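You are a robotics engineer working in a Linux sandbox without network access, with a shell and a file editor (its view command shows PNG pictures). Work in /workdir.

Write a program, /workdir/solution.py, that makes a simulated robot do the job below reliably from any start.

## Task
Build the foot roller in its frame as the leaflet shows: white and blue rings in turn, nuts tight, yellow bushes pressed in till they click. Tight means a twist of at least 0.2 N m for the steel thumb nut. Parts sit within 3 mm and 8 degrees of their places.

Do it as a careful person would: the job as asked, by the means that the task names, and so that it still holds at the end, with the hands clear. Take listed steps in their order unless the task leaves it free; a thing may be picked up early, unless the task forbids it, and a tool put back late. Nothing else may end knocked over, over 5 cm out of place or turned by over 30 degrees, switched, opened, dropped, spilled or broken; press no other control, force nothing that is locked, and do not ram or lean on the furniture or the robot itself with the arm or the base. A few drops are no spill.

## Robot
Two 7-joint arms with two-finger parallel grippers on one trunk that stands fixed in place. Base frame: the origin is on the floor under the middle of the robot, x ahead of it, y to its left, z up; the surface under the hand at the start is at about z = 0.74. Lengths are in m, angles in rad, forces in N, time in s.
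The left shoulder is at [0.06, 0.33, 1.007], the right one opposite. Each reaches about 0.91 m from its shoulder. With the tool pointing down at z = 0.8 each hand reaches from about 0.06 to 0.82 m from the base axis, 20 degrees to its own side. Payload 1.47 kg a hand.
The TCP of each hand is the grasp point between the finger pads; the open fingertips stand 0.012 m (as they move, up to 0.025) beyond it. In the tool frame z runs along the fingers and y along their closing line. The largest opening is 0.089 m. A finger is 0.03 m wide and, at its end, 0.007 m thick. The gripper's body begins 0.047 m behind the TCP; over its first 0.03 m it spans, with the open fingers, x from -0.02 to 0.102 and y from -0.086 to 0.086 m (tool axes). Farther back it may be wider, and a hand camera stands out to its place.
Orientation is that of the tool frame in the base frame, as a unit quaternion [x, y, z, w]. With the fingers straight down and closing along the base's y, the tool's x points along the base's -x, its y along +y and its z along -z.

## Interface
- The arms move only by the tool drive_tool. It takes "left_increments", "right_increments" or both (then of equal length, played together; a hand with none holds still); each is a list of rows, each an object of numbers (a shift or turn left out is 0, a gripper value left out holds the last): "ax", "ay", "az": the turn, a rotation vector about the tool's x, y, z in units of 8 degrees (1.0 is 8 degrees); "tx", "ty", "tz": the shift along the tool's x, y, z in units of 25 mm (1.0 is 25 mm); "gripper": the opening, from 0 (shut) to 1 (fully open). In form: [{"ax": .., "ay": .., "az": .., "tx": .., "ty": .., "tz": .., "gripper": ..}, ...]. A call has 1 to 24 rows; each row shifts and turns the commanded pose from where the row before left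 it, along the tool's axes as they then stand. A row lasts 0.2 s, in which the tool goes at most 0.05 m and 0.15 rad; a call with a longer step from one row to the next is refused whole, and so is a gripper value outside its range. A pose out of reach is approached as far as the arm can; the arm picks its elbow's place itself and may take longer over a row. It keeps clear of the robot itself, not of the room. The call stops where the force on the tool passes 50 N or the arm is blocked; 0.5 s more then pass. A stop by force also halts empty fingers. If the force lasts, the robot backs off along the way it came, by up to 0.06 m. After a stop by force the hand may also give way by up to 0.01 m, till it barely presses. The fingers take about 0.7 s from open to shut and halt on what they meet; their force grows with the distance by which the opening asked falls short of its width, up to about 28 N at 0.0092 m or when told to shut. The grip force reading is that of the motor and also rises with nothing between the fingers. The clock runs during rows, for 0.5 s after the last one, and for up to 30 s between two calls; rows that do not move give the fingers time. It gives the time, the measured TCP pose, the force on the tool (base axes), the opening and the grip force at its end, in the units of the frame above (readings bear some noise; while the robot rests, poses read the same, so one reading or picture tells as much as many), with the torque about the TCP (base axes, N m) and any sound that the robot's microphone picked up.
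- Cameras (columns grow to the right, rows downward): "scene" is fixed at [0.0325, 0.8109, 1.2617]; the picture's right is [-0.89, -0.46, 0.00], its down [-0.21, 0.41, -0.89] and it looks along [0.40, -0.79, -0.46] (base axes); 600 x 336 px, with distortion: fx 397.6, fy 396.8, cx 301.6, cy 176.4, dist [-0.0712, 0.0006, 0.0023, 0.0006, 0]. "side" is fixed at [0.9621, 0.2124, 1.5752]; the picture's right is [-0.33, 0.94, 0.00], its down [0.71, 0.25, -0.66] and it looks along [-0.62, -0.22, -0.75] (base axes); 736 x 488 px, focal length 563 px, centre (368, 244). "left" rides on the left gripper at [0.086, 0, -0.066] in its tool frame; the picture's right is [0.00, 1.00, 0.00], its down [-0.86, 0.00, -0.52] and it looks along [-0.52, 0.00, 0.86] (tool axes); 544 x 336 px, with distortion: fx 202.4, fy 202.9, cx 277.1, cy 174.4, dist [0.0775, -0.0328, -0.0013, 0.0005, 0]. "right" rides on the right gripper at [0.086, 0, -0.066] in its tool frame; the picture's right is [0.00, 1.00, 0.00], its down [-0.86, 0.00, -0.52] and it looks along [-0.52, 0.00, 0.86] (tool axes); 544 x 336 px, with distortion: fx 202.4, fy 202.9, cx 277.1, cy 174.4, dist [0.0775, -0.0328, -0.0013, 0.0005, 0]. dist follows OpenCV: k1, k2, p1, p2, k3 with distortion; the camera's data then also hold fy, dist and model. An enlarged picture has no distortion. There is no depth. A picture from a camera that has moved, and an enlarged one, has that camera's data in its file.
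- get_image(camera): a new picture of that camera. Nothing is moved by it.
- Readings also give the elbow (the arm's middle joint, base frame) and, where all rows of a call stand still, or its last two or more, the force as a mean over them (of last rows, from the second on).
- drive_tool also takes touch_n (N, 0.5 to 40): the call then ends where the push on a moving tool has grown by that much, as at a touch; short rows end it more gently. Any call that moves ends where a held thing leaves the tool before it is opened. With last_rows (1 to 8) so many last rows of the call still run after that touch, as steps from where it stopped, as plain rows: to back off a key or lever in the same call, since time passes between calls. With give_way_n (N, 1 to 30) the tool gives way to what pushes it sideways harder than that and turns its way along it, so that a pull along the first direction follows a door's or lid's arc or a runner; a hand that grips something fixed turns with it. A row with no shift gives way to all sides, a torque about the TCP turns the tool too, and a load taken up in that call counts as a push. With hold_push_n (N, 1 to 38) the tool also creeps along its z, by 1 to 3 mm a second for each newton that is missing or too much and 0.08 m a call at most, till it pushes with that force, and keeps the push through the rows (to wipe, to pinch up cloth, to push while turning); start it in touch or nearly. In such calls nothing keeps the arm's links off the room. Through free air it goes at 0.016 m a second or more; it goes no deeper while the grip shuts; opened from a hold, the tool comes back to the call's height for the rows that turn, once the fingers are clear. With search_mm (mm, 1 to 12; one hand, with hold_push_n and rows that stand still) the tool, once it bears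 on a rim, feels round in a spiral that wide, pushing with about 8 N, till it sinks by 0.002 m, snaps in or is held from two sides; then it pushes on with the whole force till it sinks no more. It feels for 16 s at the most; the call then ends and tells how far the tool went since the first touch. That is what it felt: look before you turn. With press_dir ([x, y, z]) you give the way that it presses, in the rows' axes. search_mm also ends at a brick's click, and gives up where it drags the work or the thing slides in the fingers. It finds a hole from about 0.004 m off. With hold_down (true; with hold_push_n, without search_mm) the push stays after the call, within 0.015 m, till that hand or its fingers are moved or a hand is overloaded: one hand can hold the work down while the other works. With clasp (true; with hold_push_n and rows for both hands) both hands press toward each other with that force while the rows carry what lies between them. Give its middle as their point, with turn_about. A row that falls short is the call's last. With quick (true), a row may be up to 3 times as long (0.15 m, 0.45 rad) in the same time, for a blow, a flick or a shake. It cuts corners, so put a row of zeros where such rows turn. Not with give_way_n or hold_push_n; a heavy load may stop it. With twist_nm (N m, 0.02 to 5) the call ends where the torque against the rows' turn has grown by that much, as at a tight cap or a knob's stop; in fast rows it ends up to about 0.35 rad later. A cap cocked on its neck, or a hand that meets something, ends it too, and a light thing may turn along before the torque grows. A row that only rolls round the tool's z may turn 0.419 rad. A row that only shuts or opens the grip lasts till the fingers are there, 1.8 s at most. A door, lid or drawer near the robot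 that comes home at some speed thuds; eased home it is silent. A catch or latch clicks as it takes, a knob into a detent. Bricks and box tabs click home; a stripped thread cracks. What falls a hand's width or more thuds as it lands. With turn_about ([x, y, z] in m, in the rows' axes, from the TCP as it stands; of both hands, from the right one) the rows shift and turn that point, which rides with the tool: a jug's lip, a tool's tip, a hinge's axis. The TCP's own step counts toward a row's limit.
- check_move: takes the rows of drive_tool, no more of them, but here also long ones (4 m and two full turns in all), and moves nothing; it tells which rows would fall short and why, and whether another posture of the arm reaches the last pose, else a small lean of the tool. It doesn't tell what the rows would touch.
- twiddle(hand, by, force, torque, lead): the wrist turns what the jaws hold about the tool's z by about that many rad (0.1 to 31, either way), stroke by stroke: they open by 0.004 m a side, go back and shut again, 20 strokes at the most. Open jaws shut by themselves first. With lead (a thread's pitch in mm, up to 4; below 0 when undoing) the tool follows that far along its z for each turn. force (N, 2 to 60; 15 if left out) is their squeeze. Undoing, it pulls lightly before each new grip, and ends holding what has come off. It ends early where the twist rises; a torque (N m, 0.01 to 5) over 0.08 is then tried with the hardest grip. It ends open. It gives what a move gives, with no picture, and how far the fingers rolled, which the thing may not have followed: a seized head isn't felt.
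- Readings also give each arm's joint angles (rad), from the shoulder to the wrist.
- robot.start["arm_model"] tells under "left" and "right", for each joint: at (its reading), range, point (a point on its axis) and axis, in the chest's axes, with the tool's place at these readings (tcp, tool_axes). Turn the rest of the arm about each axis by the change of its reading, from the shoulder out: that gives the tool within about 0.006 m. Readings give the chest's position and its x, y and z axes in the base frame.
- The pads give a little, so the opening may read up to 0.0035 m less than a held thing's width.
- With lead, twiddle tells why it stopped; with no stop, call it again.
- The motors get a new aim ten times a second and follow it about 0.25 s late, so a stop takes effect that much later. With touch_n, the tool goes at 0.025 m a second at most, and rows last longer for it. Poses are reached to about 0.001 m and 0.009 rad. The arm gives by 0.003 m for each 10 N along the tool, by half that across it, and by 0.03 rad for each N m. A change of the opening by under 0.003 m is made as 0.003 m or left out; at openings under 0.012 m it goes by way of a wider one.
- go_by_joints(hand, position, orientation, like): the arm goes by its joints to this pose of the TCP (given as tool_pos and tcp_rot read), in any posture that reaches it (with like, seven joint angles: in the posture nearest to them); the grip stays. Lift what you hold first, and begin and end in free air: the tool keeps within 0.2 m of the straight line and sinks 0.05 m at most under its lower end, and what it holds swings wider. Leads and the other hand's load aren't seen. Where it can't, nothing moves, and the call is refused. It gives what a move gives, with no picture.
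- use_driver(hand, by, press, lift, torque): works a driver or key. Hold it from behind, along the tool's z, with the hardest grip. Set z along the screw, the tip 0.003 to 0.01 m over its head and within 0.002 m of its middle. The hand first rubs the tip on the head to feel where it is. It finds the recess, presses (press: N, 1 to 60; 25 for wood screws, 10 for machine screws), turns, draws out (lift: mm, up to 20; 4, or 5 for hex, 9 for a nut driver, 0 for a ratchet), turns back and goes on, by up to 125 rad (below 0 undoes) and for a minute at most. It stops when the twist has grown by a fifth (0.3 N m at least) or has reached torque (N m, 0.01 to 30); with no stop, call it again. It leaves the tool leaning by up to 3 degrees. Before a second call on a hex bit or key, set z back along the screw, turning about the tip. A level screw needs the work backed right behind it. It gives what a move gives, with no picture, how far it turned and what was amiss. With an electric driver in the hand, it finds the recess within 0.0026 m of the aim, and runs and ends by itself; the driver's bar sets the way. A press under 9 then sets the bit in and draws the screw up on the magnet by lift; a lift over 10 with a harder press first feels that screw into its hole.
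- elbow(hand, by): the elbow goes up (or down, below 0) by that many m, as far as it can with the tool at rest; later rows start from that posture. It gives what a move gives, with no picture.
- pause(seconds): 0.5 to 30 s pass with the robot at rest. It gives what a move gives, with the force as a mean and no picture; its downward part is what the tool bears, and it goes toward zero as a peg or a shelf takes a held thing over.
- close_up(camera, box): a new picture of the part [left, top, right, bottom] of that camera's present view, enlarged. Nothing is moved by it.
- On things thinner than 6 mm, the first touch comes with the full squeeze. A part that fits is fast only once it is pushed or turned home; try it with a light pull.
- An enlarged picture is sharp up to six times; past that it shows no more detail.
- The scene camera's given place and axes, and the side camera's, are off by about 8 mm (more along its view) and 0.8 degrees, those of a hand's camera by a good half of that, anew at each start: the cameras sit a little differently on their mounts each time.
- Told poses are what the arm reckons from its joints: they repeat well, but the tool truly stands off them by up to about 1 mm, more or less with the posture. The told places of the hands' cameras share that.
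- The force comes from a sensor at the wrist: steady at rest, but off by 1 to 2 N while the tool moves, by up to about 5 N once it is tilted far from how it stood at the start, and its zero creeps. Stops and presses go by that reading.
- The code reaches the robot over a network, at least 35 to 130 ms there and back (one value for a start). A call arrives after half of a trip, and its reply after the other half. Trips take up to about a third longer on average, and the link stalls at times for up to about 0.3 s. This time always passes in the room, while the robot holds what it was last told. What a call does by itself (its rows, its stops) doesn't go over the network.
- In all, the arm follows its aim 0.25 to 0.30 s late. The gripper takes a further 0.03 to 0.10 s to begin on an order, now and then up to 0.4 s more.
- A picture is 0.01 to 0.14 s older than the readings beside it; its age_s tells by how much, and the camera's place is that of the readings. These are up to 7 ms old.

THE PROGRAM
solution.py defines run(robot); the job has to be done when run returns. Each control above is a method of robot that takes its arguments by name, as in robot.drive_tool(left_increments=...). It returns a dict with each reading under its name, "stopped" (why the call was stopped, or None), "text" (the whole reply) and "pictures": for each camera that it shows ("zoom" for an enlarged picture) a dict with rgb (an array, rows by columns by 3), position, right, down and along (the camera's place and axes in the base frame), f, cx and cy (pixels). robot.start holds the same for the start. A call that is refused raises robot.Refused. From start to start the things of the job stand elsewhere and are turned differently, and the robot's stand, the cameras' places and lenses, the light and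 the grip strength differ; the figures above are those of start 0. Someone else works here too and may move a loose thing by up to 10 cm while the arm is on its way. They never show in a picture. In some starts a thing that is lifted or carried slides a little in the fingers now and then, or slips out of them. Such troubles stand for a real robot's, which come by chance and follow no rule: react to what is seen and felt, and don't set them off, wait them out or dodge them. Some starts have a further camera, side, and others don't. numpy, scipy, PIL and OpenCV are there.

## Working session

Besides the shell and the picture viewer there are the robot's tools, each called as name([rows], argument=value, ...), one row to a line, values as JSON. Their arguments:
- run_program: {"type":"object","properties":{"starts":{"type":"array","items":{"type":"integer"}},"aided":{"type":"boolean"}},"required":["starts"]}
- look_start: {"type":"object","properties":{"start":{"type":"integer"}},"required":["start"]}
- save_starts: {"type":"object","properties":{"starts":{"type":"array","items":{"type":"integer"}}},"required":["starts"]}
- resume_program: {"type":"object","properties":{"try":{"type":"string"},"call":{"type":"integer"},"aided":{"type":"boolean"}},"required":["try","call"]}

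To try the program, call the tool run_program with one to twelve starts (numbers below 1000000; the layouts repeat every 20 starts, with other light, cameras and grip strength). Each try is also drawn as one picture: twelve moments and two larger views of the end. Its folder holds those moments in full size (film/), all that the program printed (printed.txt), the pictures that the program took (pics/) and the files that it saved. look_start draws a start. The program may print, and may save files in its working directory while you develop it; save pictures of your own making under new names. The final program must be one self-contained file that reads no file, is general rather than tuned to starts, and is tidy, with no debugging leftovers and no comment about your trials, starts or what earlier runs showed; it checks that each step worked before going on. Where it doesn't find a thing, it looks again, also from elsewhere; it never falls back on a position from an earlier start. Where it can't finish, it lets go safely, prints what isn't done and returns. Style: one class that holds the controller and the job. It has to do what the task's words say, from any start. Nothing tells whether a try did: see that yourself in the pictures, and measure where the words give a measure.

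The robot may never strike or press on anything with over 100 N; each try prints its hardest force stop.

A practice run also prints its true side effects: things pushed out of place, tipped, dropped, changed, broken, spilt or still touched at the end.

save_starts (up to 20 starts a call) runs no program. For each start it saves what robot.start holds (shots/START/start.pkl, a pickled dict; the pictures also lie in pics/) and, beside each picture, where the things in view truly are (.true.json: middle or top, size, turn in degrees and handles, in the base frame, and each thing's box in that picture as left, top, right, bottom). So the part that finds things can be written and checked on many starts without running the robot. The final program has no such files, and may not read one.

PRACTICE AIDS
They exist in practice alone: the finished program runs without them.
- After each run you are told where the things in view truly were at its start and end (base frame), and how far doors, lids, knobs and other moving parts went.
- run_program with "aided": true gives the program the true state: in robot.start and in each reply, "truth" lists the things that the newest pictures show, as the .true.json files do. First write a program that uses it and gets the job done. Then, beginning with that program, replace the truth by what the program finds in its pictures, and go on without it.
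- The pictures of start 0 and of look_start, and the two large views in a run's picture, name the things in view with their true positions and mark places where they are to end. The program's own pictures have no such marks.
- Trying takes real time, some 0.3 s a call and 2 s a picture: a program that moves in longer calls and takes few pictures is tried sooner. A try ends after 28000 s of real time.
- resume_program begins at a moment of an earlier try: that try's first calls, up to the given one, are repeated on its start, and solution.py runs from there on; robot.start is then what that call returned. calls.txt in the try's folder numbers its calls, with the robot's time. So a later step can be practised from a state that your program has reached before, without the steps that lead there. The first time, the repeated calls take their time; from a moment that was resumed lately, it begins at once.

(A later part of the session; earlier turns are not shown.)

```bash
cd /workdir && sed -n 1,420p solution.py
```

```text
"""Builds the foot roller FR-10 in its frame, in the order of the leaflet.

Each hand's camera is first calibrated on the frame. Loose parts are then found by their colour and measured by
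fitting their outlines to close pictures: on the mat, in the fingers, and once more on their seats.
A part that falls is sought, stood up and fetched again.

Poses are 4x4 matrices in the base frame. Lengths are in metres, angles in radians, forces in newtons.
"""
import re
from contextlib import suppress
from itertools import product
from types import SimpleNamespace

import cv2
import numpy as np
from scipy.ndimage import distance_transform_edt, label, maximum_filter
from scipy.spatial.transform import Rotation

MM = 0.001
DEG = np.pi / 180
UP = np.array([0.0, 0.0, 1.0])

# The robot.
SIDE = {"left": 1, "right": -1}
OTHER = {"left": "right", "right": "left"}
SHOULDER = np.array([0.06, 0.33, 1.007])
ARM_LENGTH, FOLDED_LENGTH, WRIST_BACK, WRIST_ASIDE = 0.649, 0.15, 0.247, 0.076
PALM = 47 * MM
FULL_GAP, SPARE_GAP = 0.089, 0.012
ROW_SHIFT, ROW_TURN = 0.025, 8 * DEG
WRIST_RANGE = 2.65

# The bench, the heights at which the tool crosses it, and its map of square cells.
TABLE_Z, TRAVEL_Z, HIGH_Z = 0.74, 0.94, 1.03
SURVEY = ((0.0, 0.1), (0.0, 0.38))
CELL = 2 * MM
MAP_X, MAP_Y = np.arange(0.1, 1.0, CELL), np.arange(-0.74, 0.74, CELL)
MAP = np.stack(np.meshgrid(MAP_X, MAP_Y, [0.0], indexing="ij"), -1)[:, :, 0]
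MEASURED = 2.0  # the score of a part seen from close by; a wide picture gives 1 at most

# The frame, from the middle of its lower plate's top; y runs along it.
FRAME_Z = 14 * MM
SHAFT_Y, POST_Y = 30 * MM, 76 * MM
COLLAR_TOP, PLATE_TOP, SHAFT_TOP, STUD_TOP = 18 * MM, 121 * MM, 137 * MM, 139 * MM
HEX_TOP, FLANGE, COLLAR_FOOT = 108 * MM, 9.5 * MM, 123.2 * MM
JIG_HALF = np.array([39, 116]) * MM
# One side of the jig and the frame as columns: x, y, half the size along x and y, top.
RELIEF = MM * np.array([[0, 58, 39, 58, -10], [0, 45, 28, 45, 0], [33, 54, 4, 13, 3], [-33, 54, 4, 13, 3],
                        [0, 95, 13, 4, 3], [30, 106, 6, 6, -4], [-30, 106, 6, 6, -4],
                        [0, 30, 12, 12, 18], [0, 76, 6, 6, 139]])

# Putting the parts in; twists are in N m.
TRIES = 8
NUT_PITCH, NUT_TWIST, LEAST_TWIST = 1 * MM, 0.35, 0.26
PRESS_GAP, PRESS_FORCES = 13 * MM, (18, 27, 36)
FLIP_ALONG, FLIP_LEAN = 60 * MM, 1.05

# The shafts' stand.
STAND_HALF = np.array([20, 68]) * MM
STAND_PITCH, STAND_TOP, STORED_SHAFT_TOP = 35 * MM, 20 * MM, 143 * MM
LEAST_STAND_SCORE = 0.35


# ---------------------------------------------------------------------- geometry

def pose(position=(0, 0, 0), turn=(0, 0, 0)):
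    """The pose with this position and rotation vector."""
    matrix = np.eye(4)
    matrix[:3, :3] = Rotation.from_rotvec(turn).as_matrix()
    matrix[:3, 3] = position
    return matrix


def upright(position, yaw=0.0):
    """The pose of a thing that stands level."""
    return pose(position, yaw * UP)


def hand_pose(position, yaw, lean=0.0):
    """The tool pointing down; a positive lean raises its camera."""
    return upright(position, yaw) @ pose(turn=(0, np.pi + lean, 0))


def shifted(matrix, by):
    """The pose moved along the base axes."""
    return pose(by) @ matrix


def carry(matrix, points):
    """Points taken from a pose's own frame into the frame it is given in."""
    return np.asarray(points, float) @ matrix[:3, :3].T + matrix[:3, 3]


def distance(first, second):
    """How far apart two poses are, seen from above."""
    return np.hypot(*(first[:2, 3] - second[:2, 3]))


def turn_of(matrix):
    return Rotation.from_matrix(matrix[:3, :3]).as_rotvec()


def yaw_of(matrix):
    return np.arctan2(-matrix[0, 1], matrix[1, 1])


def tilt_of(matrix):
    return np.arccos(np.clip(matrix[2, 2], -1, 1))


def wrap(angle, period=2 * np.pi):
    return (angle + period / 2) % period - period / 2


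def solve(misfits, values, tolerance, rounds):
    """The values that make the misfits small; misfits over the tolerance count less and less."""
    for _ in range(rounds):
        errors = misfits(values)
        slopes = np.column_stack([misfits(values + 1e-5 * way) - errors for way in np.eye(len(values))]) / 1e-5
        weights = (1 + (errors / tolerance) ** 2) ** -0.25
        values = values - np.linalg.lstsq(slopes * weights[:, None], errors * weights, rcond=None)[0]
    return values


def unit(vectors):
    return vectors / np.maximum(np.linalg.norm(vectors, axis=-1, keepdims=True), 1e-12)


# ---------------------------------------------------------------------- the shapes of the parts
# An outline is a function of the eye's place. It gives points on the part's visible edges with the
# edges' directions, six numbers a row, in the part's own frame, whose origin is the middle of its top.

def polygon(radii, angles, centre=(0, 0)):
    """Flat points at these radii and angles from a centre."""
    return np.stack([radii * np.cos(angles), radii * np.sin(angles)], -1) + centre


def circle(radius, centre=(0, 0), corners=36):
    return polygon(radius, (np.arange(corners) + 0.5) * 2 * np.pi / corners, centre)


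def rectangle(half_x, half_y, centre=(0, 0)):
    return np.array([[1, 1], [-1, 1], [-1, -1], [1, -1]]) * (half_x, half_y) + centre


def ribbed(root, tip, count):
    """The corners of a rim with so many ribs."""
    angles = (np.arange(count)[:, None] + (0.15, 0.365, 0.635, 0.85)) * 2 * np.pi / count
    return polygon(np.tile((root, tip, tip, root), count), angles.ravel())


def rim(eye, corners, z, face=(1, 0), pieces=1):
    """The seen part of a level edge that borders a face which looks (upward, outward) by so much."""
    sides = np.roll(corners, -1, 0) - corners
    flat = (corners[:, None] + sides[:, None] * ((np.arange(pieces) + 0.5) / pieces)[:, None]).reshape(-1, 2)
    points = np.column_stack([flat, np.full(len(flat), z)])
    along = np.column_stack([unit(sides).repeat(pieces, 0), np.zeros(len(flat))])
    normals = unit(face[0] * UP + face[1] * np.cross(along, UP))
    return np.hstack([points, along])[np.sum(normals * unit(eye - points), 1) > 0.1]


def flanks(eye, radius, low, high, centre=(0, 0), pieces=4):
    """The two sides of an upright cylinder as they stand out against the background."""
    toward = eye[:2] - centre
    angles = np.arctan2(toward[1], toward[0]) + np.array([-1, 1]) * np.arccos(radius / np.hypot(*toward).clip(radius))
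    return np.array([[*spot, z, 0, 0, 1] for spot in polygon(radius, angles, centre)
                     for z in np.linspace(low, high, pieces + 2)[1:-1]])


def hexagon_hole(eye):
    return np.vstack([rim(eye, circle(9.55 * MM, corners=6), 0, pieces=5),
                      rim(eye, circle(7.17 * MM, corners=6), -2 * MM, (1, -1), pieces=8)])


def blue_outline(eye):
    return np.vstack([hexagon_hole(eye), rim(eye, ribbed(17.1 * MM, 19.1 * MM, 18), 0)])


def white_outline(eye):
    edges = [hexagon_hole(eye), rim(eye, circle(18.55 * MM), 0)]
    for spot in polygon(19.8 * MM, np.arange(6) * 60 * DEG):
        knob = np.array([*spot, -9 * MM])
        sight = unit(eye - knob)
        across = unit(np.cross(sight, UP + 1e-6))
        spokes = circle(1, corners=18) @ np.array([across, np.cross(sight, across)])
        points = knob + 7.27 * MM * spokes
        level_with_top = points - sight * points[:, 2:] / max(sight[2], 0.05)
        seen = np.minimum(np.hypot(*points[:, :2].T), np.hypot(*level_with_top[:, :2].T)) > 20 * MM
        edges.append(np.hstack([points, np.cross(sight, spokes)])[seen])
    return np.vstack(edges)


def nut_outline(eye):
    return np.vstack([rim(eye, ribbed(12.55 * MM, 13.7 * MM, 20), 0), rim(eye, circle(3.35 * MM), 0)])


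def bush_outline(eye):
    return np.vstack([rim(eye, circle(12.54 * MM), -0.35 * MM), rim(eye, circle(4.2 * MM, corners=24), 0),
                      rim(eye, circle(12.54 * MM), -9.5 * MM, (0, 1)), flanks(eye, 12.54 * MM, -9.5 * MM, 0)])


def slab_outline(eye):
    """The plate without its label, from above or below."""
    if eye[2] < -5.5 * MM:
        return slab_outline(eye * (1, 1, -1) - 11 * MM * UP) * (1, 1, -1, 1, 1, -1) - (0, 0, 11 * MM, 0, 0, 0)
    corners = rectangle(89.5 * MM, 22.85 * MM)
    edge, foot = rim(eye, corners, 0, (0.22, -1), pieces=24), rim(eye, corners, -9.6 * MM, (0, 1), pieces=24)
    edges = [edge[np.abs(edge[:, :2]).min(1) < 17 * MM], edge[np.abs(edge[:, 0]) < 84 * MM],
             foot[np.abs(foot[:, 0]) < 84 * MM]]
    for x in (-1, 1):
        edges += [rim(eye, circle(8.35 * MM, (x * SHAFT_Y, 0), 24), -1.15 * MM, (1, -1)),
                  rim(eye, circle(3.5 * MM, (x * POST_Y, 0), 16), -1.3 * MM, (1, -1))]
    return np.vstack(edges)


def plate_outline(eye):
    return np.vstack([slab_outline(eye), rim(eye, rectangle(11.15 * MM, 6.15 * MM), 0, pieces=10)])


def shaft_outline(eye):
    collar = rim(eye, circle(11.1 * MM), -119 * MM)
    sight = unit(eye[:2])
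    hidden = (np.abs(collar[:, :2] @ (sight[1], -sight[0])) < 7.5 * MM) & (collar[:, :2] @ sight < 0)
    return np.vstack([rim(eye, circle(2.6 * MM, corners=16), 0), flanks(eye, 3.94 * MM, -23 * MM, -3 * MM, pieces=10),
                      collar[~hidden], rim(eye, circle(11.1 * MM), -123.2 * MM, (0, 1))])


def frame_outline(eye):
    """The frame's label and white bushes; its origin is the middle of the lower plate's top."""
    edges = [rim(eye, rectangle(5.08 * MM, 15.08 * MM, (-19 * MM, 0)), 0, pieces=12)]
    for centre in ((0, -SHAFT_Y), (0, SHAFT_Y)):
        bush = circle(12.03 * MM, centre)
        edges += [rim(eye, bush, 0, (0, 1)), rim(eye, bush, 13.45 * MM, (0, -1)),
                  flanks(eye, 12.03 * MM, 0, 13.45 * MM, centre),
                  rim(eye, circle(4.1 * MM, centre, 24), 12.35 * MM, (1, -1))]
    return np.vstack(edges)


def standing_shaft_outline(eye):
    """The shaft's outline with its origin under the collar, about which it can sway in the frame."""
    return shaft_outline(eye - COLLAR_FOOT * UP) + (0, 0, COLLAR_FOOT, 0, 0, 0)


def turned(bore, *discs):
    """The rough outline, from any side, of a part made of discs (radius, bottom, top; mm) on one axis."""
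    bore, discs = bore * MM, np.array(discs) * MM
    circles = [(radius, z) for radius, *ends in discs for z in ends]
    circles += [(bore, discs[:, 1].min()), (bore, discs[:, 2].max())]
    rims = [[radius * x, radius * y, z, -y, x, 0]
            for radius, z in circles for x, y in circle(1, corners=24)[::2 if radius < 5 * MM else 1]]

    def outline(eye):
        sides = [flanks(eye, radius, low, high, pieces=int((high - low) / (3 * MM))) for radius, low, high in discs]
        edges = np.vstack([rims] + sides)
        rays = edges[:, None, :3] + unit(eye - edges[:, :3])[:, None] * np.arange(1, 25, 1.5)[:, None] * MM
        out, z = np.hypot(rays[..., :1], rays[..., 1:2]), rays[..., 2:]
        inside = (out > bore + 0.1 * MM) & (out < discs[:, 0] - 0.1 * MM) & (z > discs[:, 1]) & (z < discs[:, 2])
        return edges[~inside.any((1, 2))]

    return outline


def part_kind(name, outline, colour, height, half, width, hold, period, waist=0, solid=None):
    """Sizes in mm: half its footprint, its width in the grip, the fingertips' height over its underside.

    A part is gripped along its own y, and fits the same way after a turn by its period (degrees).
    Its solid is the outline by which it is known when it has fallen, with the origin at its waist below the top.
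    """
    return SimpleNamespace(name=name, outline=outline, colour=colour, height=height * MM, half=np.array(half) * MM,
                           width=width * MM, hold=hold * MM, period=period * DEG, waist=waist * MM, solid=solid)


SHAFT = part_kind("shaft", shaft_outline, "shiny", 136, (11, 11), 12, 86, 60)
WHITE = part_kind("white ring", white_outline, "white", 18, (27, 27), 49, 4, 60, 9, turned(9, (18.5, -9, 9)))
BLUE = part_kind("blue ring", blue_outline, "blue", 18, (19, 19), 37, 4, 60, 9, turned(9, (18.4, -9, 9)))
PLATE = part_kind("top plate", plate_outline, "dark", 11, (90, 23), 46, 2.5, 180)
NUT = part_kind("thumb nut", nut_outline, "shiny", 15, (14, 14), 27, 4, 18, 5,
                turned(3.3, (13.3, -5, 5), (7.5, -10, -5)))
BUSH = part_kind("yellow bush", bush_outline, "yellow", 16, (12.5, 12.5), 25, 7.5, 15, 4.75,
                 turned(4.2, (12.5, -4.75, 4.75), (8, -11.25, -4.75)))
RINGS = (WHITE, BLUE)


def corners_of(kind):
    """The corners of the box round a part."""
    return [(*corner, z) for corner in rectangle(*kind.half) for z in (0, -kind.height)]


def tipped_plate(roll=0.0, pitch=0.0):
    """The plate's pose over a spot on the mat when it is turned so about its middle and touches the mat."""
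    place = pose(turn=(roll, pitch, 0)) @ pose(PLATE.height / 2 * UP)
    return shifted(place, -carry(place, corners_of(PLATE))[:, 2].min() * UP)


def plate_grip(along, lean, on_edge=False):
    """The tool's pose over the spot where a plate lies, or stands on its edge, that it grips."""
    height = (31 if on_edge else 1.5) * MM + 15 * MM * abs(np.sin(lean))
    return hand_pose((along, 0, height), 0, lean) @ pose(-fingertip(PLATE.height if on_edge else PLATE.width) * UP)


def leaflet():
    """The parts in the order of the leaflet, each with its pose in the frame."""
    steps = [(SHAFT, side * SHAFT_Y, SHAFT_TOP) for side in (1, -1)]
    for layer in range(5):
        top, white_y = COLLAR_TOP + (layer + 1) * WHITE.height, (-1) ** layer * SHAFT_Y
        steps += [(BLUE, -white_y, top), (WHITE, white_y, top)]
    steps.append((PLATE, 0, PLATE_TOP))
    steps += [(NUT, side * POST_Y, PLATE_TOP + NUT.height) for side in (1, -1)]
    steps += [(BUSH, side * SHAFT_Y, PLATE_TOP + FLANGE) for side in (1, -1)]
    return [SimpleNamespace(kind=kind, pose=upright((0, y, top), 0 if kind in RINGS else np.pi / 2))
            for kind, y, top in steps]


# ---------------------------------------------------------------------- the room that things take

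def fingertip(gap):
    """How far the fingertips stand beyond the TCP."""
    return 25 * MM - 13 * MM * (gap / FULL_GAP) ** 3.2


def gripper_boxes(gap):
    """The gripper's +y half with the wrist, as boxes: from and to along the tool's x, y and z."""
    pad, tip = gap / 2 / MM, fingertip(gap) / MM
    finger = [[-15, 15, pad, pad + 8, tip - 41, tip], [-9, 9, pad, pad + 14, tip - 41, tip - 8],
              [-14, 14, pad, pad + 16, -47, tip - 41]]
    bend = np.linspace((pad + 14, tip - 42), (55 + 0.76 * pad, -38 - 0.58 * pad), 5)
    link = [[-9, 9, pad, out, -85, front] for out, front in zip(bend[1:, 0], bend[:-1, 1])]
    body = [[-25, 28, 0, 54, -80, -47], [-32, 33, 0, 54, -115, -75], [-39, 39, 0, 54, -170, -115],
            [-58, 0, 0, 18, -116, -77], [0, 110, 0, 18, -115, -63], [-60, 60, 0, 60, -300, -170]]
    return MM * np.array(finger + link + body)


def column(place, half, top):
    """Points that fill a thing from the bench up; a square footprint stands for a round one."""
    if half[0] == half[1]:
        flat = np.vstack([circle(half[0], corners=int(half[0] / MM) + 2), circle(half[0] / 2, corners=8)])
    else:
        flat = np.stack(np.meshgrid(*(np.linspace(-h, h, int(h / (3.5 * MM)) + 2) for h in half)), -1).reshape(-1, 2)
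    flat = flat @ place[:2, :2].T + place[:2, 3]
    levels = np.arange(top, TABLE_Z - 5 * MM, -12 * MM)
    return np.vstack([np.column_stack([flat, np.full(len(flat), z)]) for z in levels])


class FootRoller:
    """The controller of both arms and the job they do. One hand works at a time."""

    def __init__(self, robot):
        self.robot = robot
        self.state = robot.start
        self.hand = "left"
        self.aim = self.tool()
        self.lens = {hand: robot.start["pictures"][hand] for hand in SIDE}
        self.mount = {hand: np.linalg.inv(self.tool(hand)) @ self.told_camera(self.lens[hand]) for hand in SIDE}
        self.mount_error = {hand: np.eye(4) for hand in SIDE}
        self.frames = {}      # the frame's pose as each arm measures it
        self.stand, self.stand_score = None, LEAST_STAND_SCORE
        self.things = []      # loose parts where they were last seen
        self.fitted = []      # parts that are in, with their poses in the frame
        self.held = None      # the part in the hand, with its pose in the tool's frame
        self.astray = None    # where a part left the hand, till it is seen again, and the other things at that time
        self.failed = []      # grips that were tried in vain
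        self.clicks = 0
        self.mat = np.zeros((len(MAP_X), len(MAP_Y)), bool)

    @property
    def frame(self):
        return self.frames[self.hand]

    @property
    def bench_z(self):
        return self.frame[2, 3] - FRAME_Z

    # ------------------------------------------------------------------ the arms

    def reading(self, name, hand=None):
        return np.asarray(self.state[f"{hand or self.hand}_{name}"])

    def tool(self, hand=None):
        """The measured pose of a hand's TCP."""
        return pose(self.reading("tool_pos", hand), Rotation.from_quat(self.reading("tcp_rot", hand)).as_rotvec())

    @staticmethod
    def shoulder(hand):
        return SHOULDER * (1, SIDE[hand], 1)

    def bearing(self, hand, point):
        """The direction in which a point lies from a hand's shoulder."""
        away = point - self.shoulder(hand)
        return np.arctan2(away[1], away[0])

    def wrist_angle(self, hand, target):
        """Roughly where the last joint stands when the tool is at this pose."""
        return wrap(SIDE[hand] * (yaw_of(target) - self.bearing(hand, target[:3, 3])) - np.pi)

    def stretch(self, hand, target):
        """How far the wrist is from the shoulder at this pose."""
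        toward = self.shoulder(hand) - carry(target, (0, 0, -WRIST_BACK))
        along = toward @ target[:3, 2]
        return np.hypot(along, np.linalg.norm(toward - along * target[:3, 2]) - WRIST_ASIDE)

    def reaches(self, hand, target):
        """Whether a hand can take this pose, and the same one at the height of travel."""
        bearing, slant = self.bearing(hand, target[:3, 3]), np.hypot(*target[:2, 2])
        stretches = [self.stretch(hand, place) for place in (target, self.raised(target))]
        return (FOLDED_LENGTH < min(stretches) and max(stretches) < ARM_LENGTH - 10 * MM
                and abs(self.wrist_angle(hand, target)) < WRIST_RANGE and SIDE[hand] * bearing > -72 * DEG
                and (slant < 0.6 or np.sign(target[2, 0]) * target[:2, 2] @ polygon(1, bearing) > 0.8 * slant))

    def drawn_in(self, target):
        """The pose, moved toward the shoulder as far as the reach asks."""
        inward = -unit((target[:3, 3] - self.shoulder(self.hand)) * (1, 1, 0))
        return next(place for place in (shifted(target, inward * by) for by in np.arange(0, 1, 0.005))
                    if self.stretch(self.hand, place) < ARM_LENGTH - 12 * MM)

    def path(self, targets, speed):
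        """Poses, one for each row, along straight legs that start and end gently."""
        start, poses, side = self.aim, [], SIDE[self.hand]
        joint = self.reading("joint angles")[6]
        wrist = joint + wrap(self.wrist_angle(self.hand, start) - joint)
        for end in targets:
```

run_program(starts=[165,166,167,168,169,170,171,172,173,174,175,176])

```text
start 165: the program ran to its end; ended at 1019 s after 383 calls; force stops 0; side effects: none; picture: runs/046_start165/film.png
truly, at the start (base frame, m): hexagon shaft middle [0.325, 0.085, 0.815], turned -90.0 degrees; knobbed ring middle [0.545, 0.284, 0.749], turned -124.0 degrees; ribbed ring middle [0.413, -0.221, 0.749], turned -120.0 degrees; knobbed ring middle [0.538, 0.112, 0.749], turned 128.0 degrees; ribbed ring middle [0.559, -0.074, 0.749], turned 171.0 degrees; knobbed ring middle [0.581, 0.419, 0.749], turned 112.0 degrees; hexagon shaft middle [0.325, 0.015, 0.815], turned -90.0 degrees; ribbed ring middle [0.296, -0.211, 0.749], turned -142.0 degrees; knobbed ring middle [0.303, -0.094, 0.749], turned -120.0 degrees; ribbed ring middle [0.339, -0.348, 0.749], turned -162.0 degrees; knobbed ring middle [0.423, 0.22, 0.749], turned 120.0 degrees; ribbed ring middle [0.525, -0.453, 0.749], turned -23.0 degrees; side plate middle [0.338, 0.355, 0.745], turned -85.0 degrees; flanged bush middle [0.259, 0.045, 0.748], turned 114.0 degrees; steel thumb nut middle [0.423, -0.298, 0.747], turned -108.0 degrees; flanged bush middle [0.382, 0.104, 0.748], turned -177.0 degrees
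truly, at the end (base frame, m): hexagon shaft middle [0.455, 0.08, 0.823], turned -90.0 degrees; knobbed ring middle [0.455, 0.02, 0.835], turned -180.0 degrees; ribbed ring middle [0.456, 0.08, 0.799], turned -120.0 degrees; knobbed ring middle [0.456, 0.08, 0.781], turned 60.0 degrees; ribbed ring middle [0.455, 0.02, 0.781], turned -179.0 degrees; knobbed ring middle [0.456, 0.08, 0.853], turned 60.0 degrees; hexagon shaft middle [0.455, 0.02, 0.823], turned -90.0 degrees; ribbed ring middle [0.456, 0.02, 0.817], turned -120.0 degrees; knobbed ring middle [0.456, 0.08, 0.817], turned -120.0 degrees; ribbed ring middle [0.456, 0.08, 0.835], turned -120.0 degrees; knobbed ring middle [0.455, 0.02, 0.799], turned 61.0 degrees; ribbed ring middle [0.456, 0.02, 0.853], turned 0.0 degrees; side plate middle [0.456, 0.05, 0.869], turned -90.0 degrees; flanged bush middle [0.456, 0.02, 0.877], turned 113.0 degrees; steel thumb nut middle [0.455, 0.126, 0.882], turned -68.0 degrees; flanged bush middle [0.456, 0.08, 0.877], turned -134.0 degrees

start 166: the program ran to its end; ended at 1222 s after 487 calls; force stops 0; side effects: none; picture: runs/046_start166/film.png
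truly, at the start (base frame, m): hexagon shaft middle [0.425, 0.085, 0.815], turned -90.0 degrees; knobbed ring middle [0.655, 0.187, 0.749], turned -76.0 degrees; ribbed ring middle [0.477, -0.263, 0.749], turned 169.0 degrees; knobbed ring middle [0.534, 0.196, 0.749], turned 49.0 degrees; ribbed ring middle [0.511, -0.352, 0.749], turned -173.0 degrees; knobbed ring middle [0.656, 0.428, 0.749], turned -118.0 degrees; hexagon shaft middle [0.425, 0.015, 0.815], turned -90.0 degrees; ribbed ring middle [0.54, -0.246, 0.749], turned 160.0 degrees; knobbed ring middle [0.427, 0.25, 0.749], turned 108.0 degrees; ribbed ring middle [0.655, -0.035, 0.749], turned -177.0 degrees; knobbed ring middle [0.687, 0.292, 0.749], turned 31.0 degrees; ribbed ring middle [0.64, -0.355, 0.749], turned -60.0 degrees; side plate middle [0.491, 0.469, 0.745], turned -144.0 degrees; flanged bush middle [0.715, -0.302, 0.748], turned -131.0 degrees; steel thumb nut middle [0.371, -0.228, 0.747], turned -103.0 degrees; flanged bush middle [0.635, 0.036, 0.748], turned 67.0 degrees
truly, at the end (base frame, m): hexagon shaft middle [0.555, 0.08, 0.823], turned -90.0 degrees; knobbed ring middle [0.555, 0.02, 0.799], turned -58.0 degrees; ribbed ring middle [0.556, 0.02, 0.817], turned -178.0 degrees; knobbed ring middle [0.555, 0.08, 0.781], turned -120.0 degrees; ribbed ring middle [0.555, 0.08, 0.835], turned -120.0 degrees; knobbed ring middle [0.555, 0.08, 0.853], turned 120.0 degrees; hexagon shaft middle [0.555, 0.02, 0.823], turned -89.0 degrees; ribbed ring middle [0.555, 0.08, 0.799], turned -180.0 degrees; knobbed ring middle [0.555, 0.08, 0.817], turned 60.0 degrees; ribbed ring middle [0.555, 0.02, 0.781], turned -178.0 degrees; knobbed ring middle [0.556, 0.02, 0.835], turned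 2.0 degrees; ribbed ring middle [0.556, 0.02, 0.853], turned 1.0 degrees; side plate middle [0.556, 0.05, 0.869], turned 90.0 degrees; flanged bush middle [0.556, 0.02, 0.877], turned -78.0 degrees; steel thumb nut middle [0.555, -0.026, 0.882], turned -89.0 degrees; flanged bush middle [0.556, 0.08, 0.877], turned 80.0 degrees
Trying again: the white ring has slipped out of the fingers.
Trying again: the white ring has slipped out of the fingers.

start 167: the program ran to its end; ended at 1020 s after 380 calls; force stops 0; side effects: none; picture: runs/046_start167/film.png
truly, at the start (base frame, m): hexagon shaft middle [0.325, 0.035, 0.815], turned -90.0 degrees; knobbed ring middle [0.544, 0.052, 0.749], turned 11.0 degrees; ribbed ring middle [0.38, -0.221, 0.749], turned 130.0 degrees; knobbed ring middle [0.541, 0.134, 0.749], turned 11.0 degrees; ribbed ring middle [0.325, -0.286, 0.749], turned -14.0 degrees; knobbed ring middle [0.587, 0.429, 0.749], turned -105.0 degrees; hexagon shaft middle [0.325, -0.035, 0.815], turned -90.0 degrees; ribbed ring middle [0.661, -0.367, 0.749], turned 155.0 degrees; knobbed ring middle [0.355, 0.405, 0.749], turned 4.0 degrees; ribbed ring middle [0.509, -0.452, 0.749], turned 89.0 degrees; knobbed ring middle [0.261, 0.014, 0.749], turned -75.0 degrees; ribbed ring middle [0.547, -0.075, 0.749], turned 156.0 degrees; side plate middle [0.456, 0.271, 0.745], turned -154.0 degrees; flanged bush middle [0.315, 0.14, 0.748], turned -109.0 degrees; steel thumb nut middle [0.372, -0.519, 0.747], turned -143.0 degrees; flanged bush middle [0.408, -0.155, 0.748], turned -29.0 degrees
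truly, at the end (base frame, m): hexagon shaft middle [0.455, 0.03, 0.823], turned -90.0 degrees; knobbed ring middle [0.455, 0.03, 0.781], turned 0.0 degrees; ribbed ring middle [0.455, 0.03, 0.799], turned 123.0 degrees; knobbed ring middle [0.455, -0.03, 0.799], turned 60.0 degrees; ribbed ring middle [0.455, -0.03, 0.817], turned 0.0 degrees; knobbed ring middle [0.455, 0.03, 0.853], turned -121.0 degrees; hexagon shaft middle [0.455, -0.03, 0.823], turned -90.0 degrees; ribbed ring middle [0.455, 0.03, 0.835], turned 179.0 degrees; knobbed ring middle [0.455, -0.03, 0.835], turned -60.0 degrees; ribbed ring middle [0.455, -0.03, 0.853], turned 119.0 degrees; knobbed ring middle [0.455, 0.03, 0.817], turned -177.0 degrees; ribbed ring middle [0.455, -0.03, 0.781], turned 120.0 degrees; side plate middle [0.456, 0.0, 0.869], turned 90.0 degrees; flanged bush middle [0.456, -0.03, 0.877], turned -141.0 degrees; steel thumb nut middle [0.455, -0.076, 0.882], turned -68.0 degrees; flanged bush middle [0.456, 0.03, 0.877], turned -45.0 degrees

start 168: the program ran to its end; ended at 991 s after 367 calls; force stops 0; side effects: none; picture: runs/046_start168/film.png
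truly, at the start (base frame, m): hexagon shaft middle [0.425, 0.035, 0.815], turned -90.0 degrees; knobbed ring middle [0.357, -0.005, 0.749], turned 179.0 degrees; ribbed ring middle [0.37, -0.428, 0.749], turned -125.0 degrees; knobbed ring middle [0.522, 0.186, 0.749], turned -172.0 degrees; ribbed ring middle [0.528, -0.441, 0.749], turned -5.0 degrees; knobbed ring middle [0.615, 0.41, 0.749], turned 159.0 degrees; hexagon shaft middle [0.425, -0.035, 0.815], turned -90.0 degrees; ribbed ring middle [0.669, -0.258, 0.749], turned -39.0 degrees; knobbed ring middle [0.444, 0.097, 0.749], turned 86.0 degrees; ribbed ring middle [0.696, -0.105, 0.749], turned -87.0 degrees; knobbed ring middle [0.525, 0.459, 0.749], turned 178.0 degrees; ribbed ring middle [0.526, -0.312, 0.749], turned -48.0 degrees; side plate middle [0.428, 0.243, 0.745], turned -83.0 degrees; flanged bush middle [0.45, -0.314, 0.748], turned -44.0 degrees; steel thumb nut middle [0.597, -0.243, 0.747], turned -36.0 degrees; flanged bush middle [0.422, -0.107, 0.748], turned 154.0 degrees
truly, at the end (base frame, m): hexagon shaft middle [0.556, 0.031, 0.823], turned -90.0 degrees; knobbed ring middle [0.555, 0.031, 0.817], turned -120.0 degrees; ribbed ring middle [0.556, -0.029, 0.853], turned -60.0 degrees; knobbed ring middle [0.555, -0.03, 0.799], turned 180.0 degrees; ribbed ring middle [0.555, 0.031, 0.835], turned 59.0 degrees; knobbed ring middle [0.555, -0.03, 0.835], turned 120.0 degrees; hexagon shaft middle [0.556, -0.029, 0.823], turned -90.0 degrees; ribbed ring middle [0.555, 0.031, 0.799], turned 0.0 degrees; knobbed ring middle [0.555, 0.031, 0.781], turned 120.0 degrees; ribbed ring middle [0.556, -0.03, 0.781], turned -120.0 degrees; knobbed ring middle [0.555, 0.031, 0.853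], turned 119.0 degrees; ribbed ring middle [0.555, -0.03, 0.817], turned 0.0 degrees; side plate middle [0.556, 0.001, 0.869], turned -90.0 degrees; flanged bush middle [0.556, -0.029, 0.877], turned 13.0 degrees; steel thumb nut middle [0.555, -0.075, 0.882], turned -18.0 degrees; flanged bush middle [0.556, 0.031, 0.877], turned 146.0 degrees

start 169: the program ran to its end; ended at 1047 s after 384 calls; force stops 0; side effects: none; picture: runs/046_start169/film.png
truly, at the start (base frame, m): hexagon shaft middle [0.325, -0.065, 0.815], turned -90.0 degrees; knobbed ring middle [0.56, 0.316, 0.749], turned -43.0 degrees; ribbed ring middle [0.509, -0.306, 0.749], turned 74.0 degrees; knobbed ring middle [0.556, -0.166, 0.749], turned 156.0 degrees; ribbed ring middle [0.62, -0.416, 0.749], turned 20.0 degrees; knobbed ring middle [0.312, 0.103, 0.749], turned -101.0 degrees; hexagon shaft middle [0.325, -0.135, 0.815], turned -90.0 degrees; ribbed ring middle [0.389, -0.369, 0.749], turned 146.0 degrees; knobbed ring middle [0.647, 0.165, 0.749], turned 29.0 degrees; ribbed ring middle [0.506, -0.515, 0.749], turned 52.0 degrees; knobbed ring middle [0.435, 0.072, 0.749], turned 68.0 degrees; ribbed ring middle [0.29, -0.357, 0.749], turned -140.0 degrees; side plate middle [0.35, 0.244, 0.745], turned 115.0 degrees; flanged bush middle [0.348, -0.241, 0.748], turned 57.0 degrees; steel thumb nut middle [0.436, -0.476, 0.747], turned 81.0 degrees; flanged bush middle [0.258, -0.301, 0.748], turned 98.0 degrees
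truly, at the end (base frame, m): hexagon shaft middle [0.455, -0.07, 0.823], turned -90.0 degrees; knobbed ring middle [0.455, -0.07, 0.853], turned -60.0 degrees; ribbed ring middle [0.455, -0.129, 0.781], turned 120.0 degrees; knobbed ring middle [0.455, -0.07, 0.781], turned -180.0 degrees; ribbed ring middle [0.455, -0.07, 0.835], turned 60.0 degrees; knobbed ring middle [0.455, -0.07, 0.817], turned -60.0 degrees; hexagon shaft middle [0.455, -0.129, 0.823], turned -88.0 degrees; ribbed ring middle [0.455, -0.069, 0.799], turned -180.0 degrees; knobbed ring middle [0.455, -0.129, 0.835], turned 2.0 degrees; ribbed ring middle [0.455, -0.129, 0.853], turned 122.0 degrees; knobbed ring middle [0.455, -0.129, 0.799], turned 62.0 degrees; ribbed ring middle [0.455, -0.129, 0.817], turned -120.0 degrees; side plate middle [0.455, -0.099, 0.869], turned 90.0 degrees; flanged bush middle [0.455, -0.069, 0.877], turned 86.0 degrees; steel thumb nut middle [0.455, -0.176, 0.882], turned 147.0 degrees; flanged bush middle [0.455, -0.129, 0.877], turned -161.0 degrees

start 170: the program ran to its end; ended at 1024 s after 384 calls; force stops 0; side effects: none; picture: runs/046_start170/film.png
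truly, at the start (base frame, m): hexagon shaft middle [0.375, 0.085, 0.815], turned -90.0 degrees; knobbed ring middle [0.484, 0.352, 0.749], turned 119.0 degrees; ribbed ring middle [0.471, -0.287, 0.749], turned 61.0 degrees; knobbed ring middle [0.507, 0.527, 0.749], turned 100.0 degrees; ribbed ring middle [0.348, -0.099, 0.749], turned 40.0 degrees; knobbed ring middle [0.486, 0.218, 0.749], turned 41.0 degrees; hexagon shaft middle [0.375, 0.015, 0.815], turned -90.0 degrees; ribbed ring middle [0.733, -0.19, 0.749], turned 111.0 degrees; knobbed ring middle [0.602, 0.11, 0.749], turned 44.0 degrees; ribbed ring middle [0.322, 0.06, 0.749], turned 142.0 degrees; knobbed ring middle [0.347, 0.436, 0.749], turned -128.0 degrees; ribbed ring middle [0.556, -0.113, 0.749], turned -158.0 degrees; side plate middle [0.343, 0.258, 0.745], turned 97.0 degrees; flanged bush middle [0.627, -0.002, 0.748], turned 41.0 degrees; steel thumb nut middle [0.374, -0.266, 0.747], turned -90.0 degrees; flanged bush middle [0.652, -0.324, 0.748], turned 24.0 degrees
truly, at the end (base frame, m): hexagon shaft middle [0.505, 0.081, 0.823], turned -87.0 degrees; knobbed ring middle [0.505, 0.081, 0.817], turned 63.0 degrees; ribbed ring middle [0.505, 0.02, 0.853], turned 59.0 degrees; knobbed ring middle [0.505, 0.081, 0.853], turned 63.0 degrees; ribbed ring middle [0.505, 0.02, 0.817], turned 59.0 degrees; knobbed ring middle [0.505, 0.02, 0.799], turned -61.0 degrees; hexagon shaft middle [0.505, 0.021, 0.823], turned -91.0 degrees; ribbed ring middle [0.505, 0.081, 0.835], turned 123.0 degrees; knobbed ring middle [0.505, 0.081, 0.781], turned 62.0 degrees; ribbed ring middle [0.505, 0.081, 0.799], turned -117.0 degrees; knobbed ring middle [0.505, 0.02, 0.835], turned 179.0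 degrees; ribbed ring middle [0.505, 0.02, 0.781], turned -121.0 degrees; side plate middle [0.505, 0.051, 0.869], turned 90.0 degrees; flanged bush middle [0.505, 0.081, 0.877], turned 72.0 degrees; steel thumb nut middle [0.505, -0.026, 0.882], turned -70.0 degrees; flanged bush middle [0.505, 0.021, 0.877], turned 84.0 degrees
Trying again: the white ring is no longer where it was.

start 171: the program ran to its end; ended at 1020 s after 389 calls; force stops 0; side effects: none; picture: runs/046_start171/film.png
truly, at the start (base frame, m): hexagon shaft middle [0.275, 0.035, 0.815], turned -90.0 degrees; knobbed ring middle [0.525, -0.056, 0.749], turned 87.0 degrees; ribbed ring middle [0.293, -0.134, 0.749], turned 93.0 degrees; knobbed ring middle [0.537, 0.079, 0.749], turned -130.0 degrees; ribbed ring middle [0.498, -0.245, 0.749], turned 83.0 degrees; knobbed ring middle [0.462, 0.225, 0.749], turned -34.0 degrees; hexagon shaft middle [0.275, -0.035, 0.815], turned -90.0 degrees; ribbed ring middle [0.295, -0.263, 0.749], turned -141.0 degrees; knobbed ring middle [0.33, 0.109, 0.749], turned 80.0 degrees; ribbed ring middle [0.416, -0.25, 0.749], turned 130.0 degrees; knobbed ring middle [0.456, 0.351, 0.749], turned -20.0 degrees; ribbed ring middle [0.469, -0.473, 0.749], turned 9.0 degrees; side plate middle [0.314, 0.28, 0.745], turned -108.0 degrees; flanged bush middle [0.363, -0.143, 0.748], turned 39.0 degrees; steel thumb nut middle [0.492, -0.155, 0.747], turned 104.0 degrees; flanged bush middle [0.313, -0.44, 0.748], turned 30.0 degrees
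truly, at the end (base frame, m): hexagon shaft middle [0.405, 0.031, 0.823], turned -90.0 degrees; knobbed ring middle [0.405, -0.029, 0.799], turned 59.0 degrees; ribbed ring middle [0.405, -0.029, 0.781], turned 59.0 degrees; knobbed ring middle [0.405, 0.03, 0.817], turned -120.0 degrees; ribbed ring middle [0.405, -0.03, 0.817], turned 119.0 degrees; knobbed ring middle [0.405, -0.03, 0.835], turned -61.0 degrees; hexagon shaft middle [0.405, -0.029, 0.823], turned -91.0 degrees; ribbed ring middle [0.405, 0.031, 0.835], turned -120.0 degrees; knobbed ring middle [0.405, 0.03, 0.781], turned 0.0 degrees; ribbed ring middle [0.405, 0.031, 0.799], turned 120.0 degrees; knobbed ring middle [0.405, 0.031, 0.853], turned -60.0 degrees; ribbed ring middle [0.405, -0.029, 0.853], turned 59.0 degrees; side plate middle [0.405, 0.001, 0.869], turned -90.0 degrees; flanged bush middle [0.405, 0.031, 0.877], turned 102.0 degrees; steel thumb nut middle [0.405, 0.076, 0.882], turned 126.0 degrees; flanged bush middle [0.405, -0.029, 0.877], turned 122.0 degrees

start 172: the program ran to its end; ended at 1044 s after 393 calls; force stops 0; side effects: none; picture: runs/046_start172/film.png
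truly, at the start (base frame, m): hexagon shaft middle [0.325, -0.065, 0.815], turned -90.0 degrees; knobbed ring middle [0.535, 0.191, 0.749], turned 73.0 degrees; ribbed ring middle [0.558, -0.214, 0.749], turned 8.0 degrees; knobbed ring middle [0.534, 0.335, 0.749], turned -141.0 degrees; ribbed ring middle [0.404, -0.343, 0.749], turned 137.0 degrees; knobbed ring middle [0.441, 0.319, 0.749], turned 53.0 degrees; hexagon shaft middle [0.325, -0.135, 0.815], turned -90.0 degrees; ribbed ring middle [0.566, -0.279, 0.749], turned -111.0 degrees; knobbed ring middle [0.403, 0.04, 0.749], turned 13.0 degrees; ribbed ring middle [0.595, -0.075, 0.749], turned 105.0 degrees; knobbed ring middle [0.588, 0.083, 0.749], turned 111.0 degrees; ribbed ring middle [0.313, -0.53, 0.749], turned -144.0 degrees; side plate middle [0.389, 0.174, 0.745], turned 48.0 degrees; flanged bush middle [0.303, -0.429, 0.748], turned -168.0 degrees; steel thumb nut middle [0.62, -0.378, 0.747], turned 130.0 degrees; flanged bush middle [0.388, -0.037, 0.748], turned 144.0 degrees
truly, at the end (base frame, m): hexagon shaft middle [0.455, -0.07, 0.823], turned -90.0 degrees; knobbed ring middle [0.455, -0.069, 0.817], turned 60.0 degrees; ribbed ring middle [0.455, -0.069, 0.799], turned 0.0 degrees; knobbed ring middle [0.455, -0.07, 0.853], turned 180.0 degrees; ribbed ring middle [0.455, -0.07, 0.835], turned 179.0 degrees; knobbed ring middle [0.455, -0.13, 0.835], turned -1.0 degrees; hexagon shaft middle [0.455, -0.13, 0.823], turned -91.0 degrees; ribbed ring middle [0.455, -0.13, 0.817], turned -121.0 degrees; knobbed ring middle [0.455, -0.069, 0.781], turned -60.0 degrees; ribbed ring middle [0.455, -0.13, 0.781], turned 120.0 degrees; knobbed ring middle [0.455, -0.13, 0.799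], turned 120.0 degrees; ribbed ring middle [0.455, -0.13, 0.853], turned -61.0 degrees; side plate middle [0.456, -0.1, 0.869], turned 90.0 degrees; flanged bush middle [0.456, -0.13, 0.877], turned -78.0 degrees; steel thumb nut middle [0.455, -0.024, 0.882], turned 180.0 degrees; flanged bush middle [0.456, -0.07, 0.877], turned 127.0 degrees

start 173: the program ran to its end; ended at 1042 s after 396 calls; force stops 0; side effects: none; picture: runs/046_start173/film.png
truly, at the start (base frame, m): hexagon shaft middle [0.425, 0.035, 0.815], turned -90.0 degrees; knobbed ring middle [0.424, 0.341, 0.749], turned 101.0 degrees; ribbed ring middle [0.491, -0.172, 0.749], turned -15.0 degrees; knobbed ring middle [0.524, 0.156, 0.749], turned 144.0 degrees; ribbed ring middle [0.69, -0.048, 0.749], turned 169.0 degrees; knobbed ring middle [0.631, 0.185, 0.749], turned -21.0 degrees; hexagon shaft middle [0.425, -0.035, 0.815], turned -90.0 degrees; ribbed ring middle [0.648, -0.31, 0.749], turned 29.0 degrees; knobbed ring middle [0.672, 0.028, 0.749], turned -57.0 degrees; ribbed ring middle [0.58, -0.172, 0.749], turned -47.0 degrees; knobbed ring middle [0.399, 0.154, 0.749], turned -103.0 degrees; ribbed ring middle [0.526, -0.362, 0.749], turned 120.0 degrees; side plate middle [0.701, 0.316, 0.745], turned 135.0 degrees; flanged bush middle [0.645, -0.188, 0.748], turned -54.0 degrees; steel thumb nut middle [0.465, -0.243, 0.747], turned 77.0 degrees; flanged bush middle [0.46, -0.335, 0.748], turned 111.0 degrees
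truly, at the end (base frame, m): hexagon shaft middle [0.555, 0.03, 0.823], turned -90.0 degrees; knobbed ring middle [0.555, 0.031, 0.853], turned 60.0 degrees; ribbed ring middle [0.555, -0.029, 0.817], turned -51.0 degrees; knobbed ring middle [0.555, -0.029, 0.799], turned -172.0 degrees; ribbed ring middle [0.555, -0.029, 0.781], turned -172.0 degrees; knobbed ring middle [0.555, 0.03, 0.817], turned -60.0 degrees; hexagon shaft middle [0.555, -0.029, 0.823], turned -84.0 degrees; ribbed ring middle [0.555, 0.031, 0.835], turned 60.0 degrees; knobbed ring middle [0.555, 0.03, 0.781], turned -60.0 degrees; ribbed ring middle [0.555, 0.03, 0.799], turned -60.0 degrees; knobbed ring middle [0.555, -0.029, 0.835], turned -174.0 degrees; ribbed ring middle [0.555, -0.029, 0.853], turned -174.0 degrees; side plate middle [0.556, 0.0, 0.869], turned 90.0 degrees; flanged bush middle [0.556, 0.03, 0.877], turned -13.0 degrees; steel thumb nut middle [0.555, -0.076, 0.882], turned 110.0 degrees; flanged bush middle [0.556, -0.03, 0.877], turned 168.0 degrees
Trying again: the white ring is no longer where it was.

start 174: the program ran to its end; ended at 1046 s after 385 calls; force stops 0; side effects: none; picture: runs/046_start174/film.png
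truly, at the start (base frame, m): hexagon shaft middle [0.375, -0.065, 0.815], turned -90.0 degrees; knobbed ring middle [0.522, 0.238, 0.749], turned 158.0 degrees; ribbed ring middle [0.363, -0.554, 0.749], turned 2.0 degrees; knobbed ring middle [0.685, 0.175, 0.749], turned 21.0 degrees; ribbed ring middle [0.574, -0.374, 0.749], turned -162.0 degrees; knobbed ring middle [0.422, 0.047, 0.749], turned 165.0 degrees; hexagon shaft middle [0.375, -0.135, 0.815], turned -90.0 degrees; ribbed ring middle [0.498, -0.344, 0.749], turned 148.0 degrees; knobbed ring middle [0.596, 0.058, 0.749], turned -3.0 degrees; ribbed ring middle [0.343, -0.289, 0.749], turned 60.0 degrees; knobbed ring middle [0.434, 0.341, 0.749], turned -64.0 degrees; ribbed ring middle [0.559, -0.236, 0.749], turned 71.0 degrees; side plate middle [0.342, 0.197, 0.745], turned -92.0 degrees; flanged bush middle [0.569, -0.033, 0.748], turned -144.0 degrees; steel thumb nut middle [0.621, -0.256, 0.747], turned 15.0 degrees; flanged bush middle [0.398, -0.42, 0.748], turned 25.0 degrees
truly, at the end (base frame, m): hexagon shaft middle [0.505, -0.07, 0.823], turned -90.0 degrees; knobbed ring middle [0.505, -0.13, 0.835], turned 120.0 degrees; ribbed ring middle [0.505, -0.129, 0.853], turned 60.0 degrees; knobbed ring middle [0.505, -0.069, 0.817], turned 60.0 degrees; ribbed ring middle [0.505, -0.07, 0.835], turned -121.0 degrees; knobbed ring middle [0.505, -0.07, 0.781], turned 179.0 degrees; hexagon shaft middle [0.505, -0.13, 0.823], turned -90.0 degrees; ribbed ring middle [0.505, -0.069, 0.799], turned 180.0 degrees; knobbed ring middle [0.505, -0.13, 0.799], turned 60.0 degrees; ribbed ring middle [0.505, -0.13, 0.817], turned 60.0 degrees; knobbed ring middle [0.505, -0.07, 0.853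], turned -120.0 degrees; ribbed ring middle [0.505, -0.13, 0.781], turned 180.0 degrees; side plate middle [0.505, -0.099, 0.869], turned -90.0 degrees; flanged bush middle [0.505, -0.069, 0.877], turned 131.0 degrees; steel thumb nut middle [0.505, -0.024, 0.882], turned 35.0 degrees; flanged bush middle [0.505, -0.129, 0.877], turned 102.0 degrees

start 175: the program ran to its end; ended at 1160 s after 411 calls; force stops 0; side effects: none; picture: runs/046_start175/film.png
truly, at the start (base frame, m): hexagon shaft middle [0.375, 0.135, 0.815], turned -90.0 degrees; knobbed ring middle [0.366, 0.289, 0.749], turned 59.0 degrees; ribbed ring middle [0.459, -0.075, 0.749], turned 60.0 degrees; knobbed ring middle [0.573, 0.309, 0.749], turned -38.0 degrees; ribbed ring middle [0.431, -0.358, 0.749], turned -29.0 degrees; knobbed ring middle [0.529, 0.395, 0.749], turned -149.0 degrees; hexagon shaft middle [0.375, 0.065, 0.815], turned -90.0 degrees; ribbed ring middle [0.368, -0.127, 0.749], turned -65.0 degrees; knobbed ring middle [0.462, 0.303, 0.749], turned -179.0 degrees; ribbed ring middle [0.457, -0.23, 0.749], turned 105.0 degrees; knobbed ring middle [0.639, 0.446, 0.749], turned 138.0 degrees; ribbed ring middle [0.604, -0.001, 0.749], turned 97.0 degrees; side plate middle [0.403, 0.436, 0.745], turned 94.0 degrees; flanged bush middle [0.583, 0.197, 0.748], turned -32.0 degrees; steel thumb nut middle [0.588, -0.09, 0.747], turned 77.0 degrees; flanged bush middle [0.372, 0.224, 0.748], turned 4.0 degrees
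truly, at the end (base frame, m): hexagon shaft middle [0.505, 0.13, 0.823], turned -90.0 degrees; knobbed ring middle [0.505, 0.13, 0.817], turned 60.0 degrees; ribbed ring middle [0.505, 0.07, 0.781], turned 1.0 degrees; knobbed ring middle [0.505, 0.07, 0.799], turned -60.0 degrees; ribbed ring middle [0.505, 0.07, 0.853], turned 0.0 degrees; knobbed ring middle [0.505, 0.07, 0.835], turned 180.0 degrees; hexagon shaft middle [0.505, 0.07, 0.823], turned -90.0 degrees; ribbed ring middle [0.505, 0.07, 0.817], turned -60.0 degrees; knobbed ring middle [0.505, 0.13, 0.781], turned -180.0 degrees; ribbed ring middle [0.505, 0.13, 0.835], turned 119.0 degrees; knobbed ring middle [0.505, 0.13, 0.853], turned 59.0 degrees; ribbed ring middle [0.505, 0.13, 0.799], turned -180.0 degrees; side plate middle [0.505, 0.1, 0.869], turned 90.0 degrees; flanged bush middle [0.505, 0.13, 0.877], turned -101.0 degrees; steel thumb nut middle [0.505, 0.024, 0.882], turned 87.0 degrees; flanged bush middle [0.505, 0.07, 0.877], turned -35.0 degrees
Trying again: the blue ring is no longer where it was.

start 176: the program ran to its end; ended at 1095 s after 394 calls; force stops 0; side effects: none; picture: runs/046_start176/film.png
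truly, at the start (base frame, m): hexagon shaft middle [0.325, -0.015, 0.815], turned -90.0 degrees; knobbed ring middle [0.545, -0.025, 0.749], turned -87.0 degrees; ribbed ring middle [0.548, 0.095, 0.749], turned 120.0 degrees; knobbed ring middle [0.566, 0.19, 0.749], turned 89.0 degrees; ribbed ring middle [0.397, -0.201, 0.749], turned 127.0 degrees; knobbed ring middle [0.534, 0.374, 0.749], turned -62.0 degrees; hexagon shaft middle [0.325, -0.085, 0.815], turned -90.0 degrees; ribbed ring middle [0.425, -0.294, 0.749], turned 29.0 degrees; knobbed ring middle [0.69, 0.278, 0.749], turned -179.0 degrees; ribbed ring middle [0.349, -0.481, 0.749], turned 80.0 degrees; knobbed ring middle [0.32, 0.22, 0.749], turned -166.0 degrees; ribbed ring middle [0.541, -0.32, 0.749], turned -147.0 degrees; side plate middle [0.444, 0.165, 0.745], turned -81.0 degrees; flanged bush middle [0.312, -0.178, 0.748], turned 21.0 degrees; steel thumb nut middle [0.521, -0.2, 0.747], turned -179.0 degrees; flanged bush middle [0.376, -0.005, 0.748], turned -69.0 degrees
truly, at the end (base frame, m): hexagon shaft middle [0.455, -0.02, 0.823], turned -91.0 degrees; knobbed ring middle [0.455, -0.02, 0.781], turned -60.0 degrees; ribbed ring middle [0.455, -0.02, 0.799], turned 120.0 degrees; knobbed ring middle [0.455, -0.08, 0.799], turned 60.0 degrees; ribbed ring middle [0.456, -0.08, 0.781], turned -59.0 degrees; knobbed ring middle [0.455, -0.02, 0.853], turned -121.0 degrees; hexagon shaft middle [0.455, -0.08, 0.823], turned -90.0 degrees; ribbed ring middle [0.455, -0.08, 0.817], turned 60.0 degrees; knobbed ring middle [0.456, -0.08, 0.835], turned 180.0 degrees; ribbed ring middle [0.455, -0.08, 0.853], turned 119.0 degrees; knobbed ring middle [0.455, -0.02, 0.817],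 turned 180.0 degrees; ribbed ring middle [0.455, -0.02, 0.835], turned -121.0 degrees; side plate middle [0.456, -0.05, 0.869], turned -90.0 degrees; flanged bush middle [0.456, -0.08, 0.877], turned 50.0 degrees; steel thumb nut middle [0.455, 0.026, 0.882], turned -129.0 degrees; flanged bush middle [0.456, -0.02, 0.877], turned -82.0 degrees
Trying again: the blue ring is no longer where it was.
```

```bash
cd /workdir && ls runs/046_start166 runs/046_start166/film && grep -n -i "twiddle" runs/046_start166/calls.txt | cut -c1-420 | head; echo; grep -c -i "click" runs/046_start*/calls.txt; tail -5 runs/046_start166/calls.txt | cut -c1-300
```

```text
runs/046_start166:
calls.txt
film
film.png
pics
printed.txt
solution.py

runs/046_start166/film:
00_0s.png
01_48s.png
02_92s.png
03_118s.png
04_174s.png
05_245s.png
06_356s.png
07_501s.png
08_716s.png
09_885s.png
10_1065s.png
11_1222s.png
396:396 824.9 s twiddle
397:397 885.5 s twiddle
398:398 912.3 s twiddle
418:418 1004.8 s twiddle
419:419 1064.8 s twiddle
420:420 1101.1 s twiddle

runs/046_start165/calls.txt:0
runs/046_start166/calls.txt:0
runs/046_start167/calls.txt:0
runs/046_start168/calls.txt:0
runs/046_start169/calls.txt:0
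runs/046_start170/calls.txt:0
runs/046_start171/calls.txt:0
runs/046_start172/calls.txt:0
runs/046_start173/calls.txt:0
runs/046_start174/calls.txt:0
runs/046_start175/calls.txt:0
runs/046_start176/calls.txt:0
483 1215.0 s drive_tool
484 1216.8 s drive_tool
485 1218.0 s drive_tool
486 1218.1 s close_up
487 1222.3 s drive_tool
```

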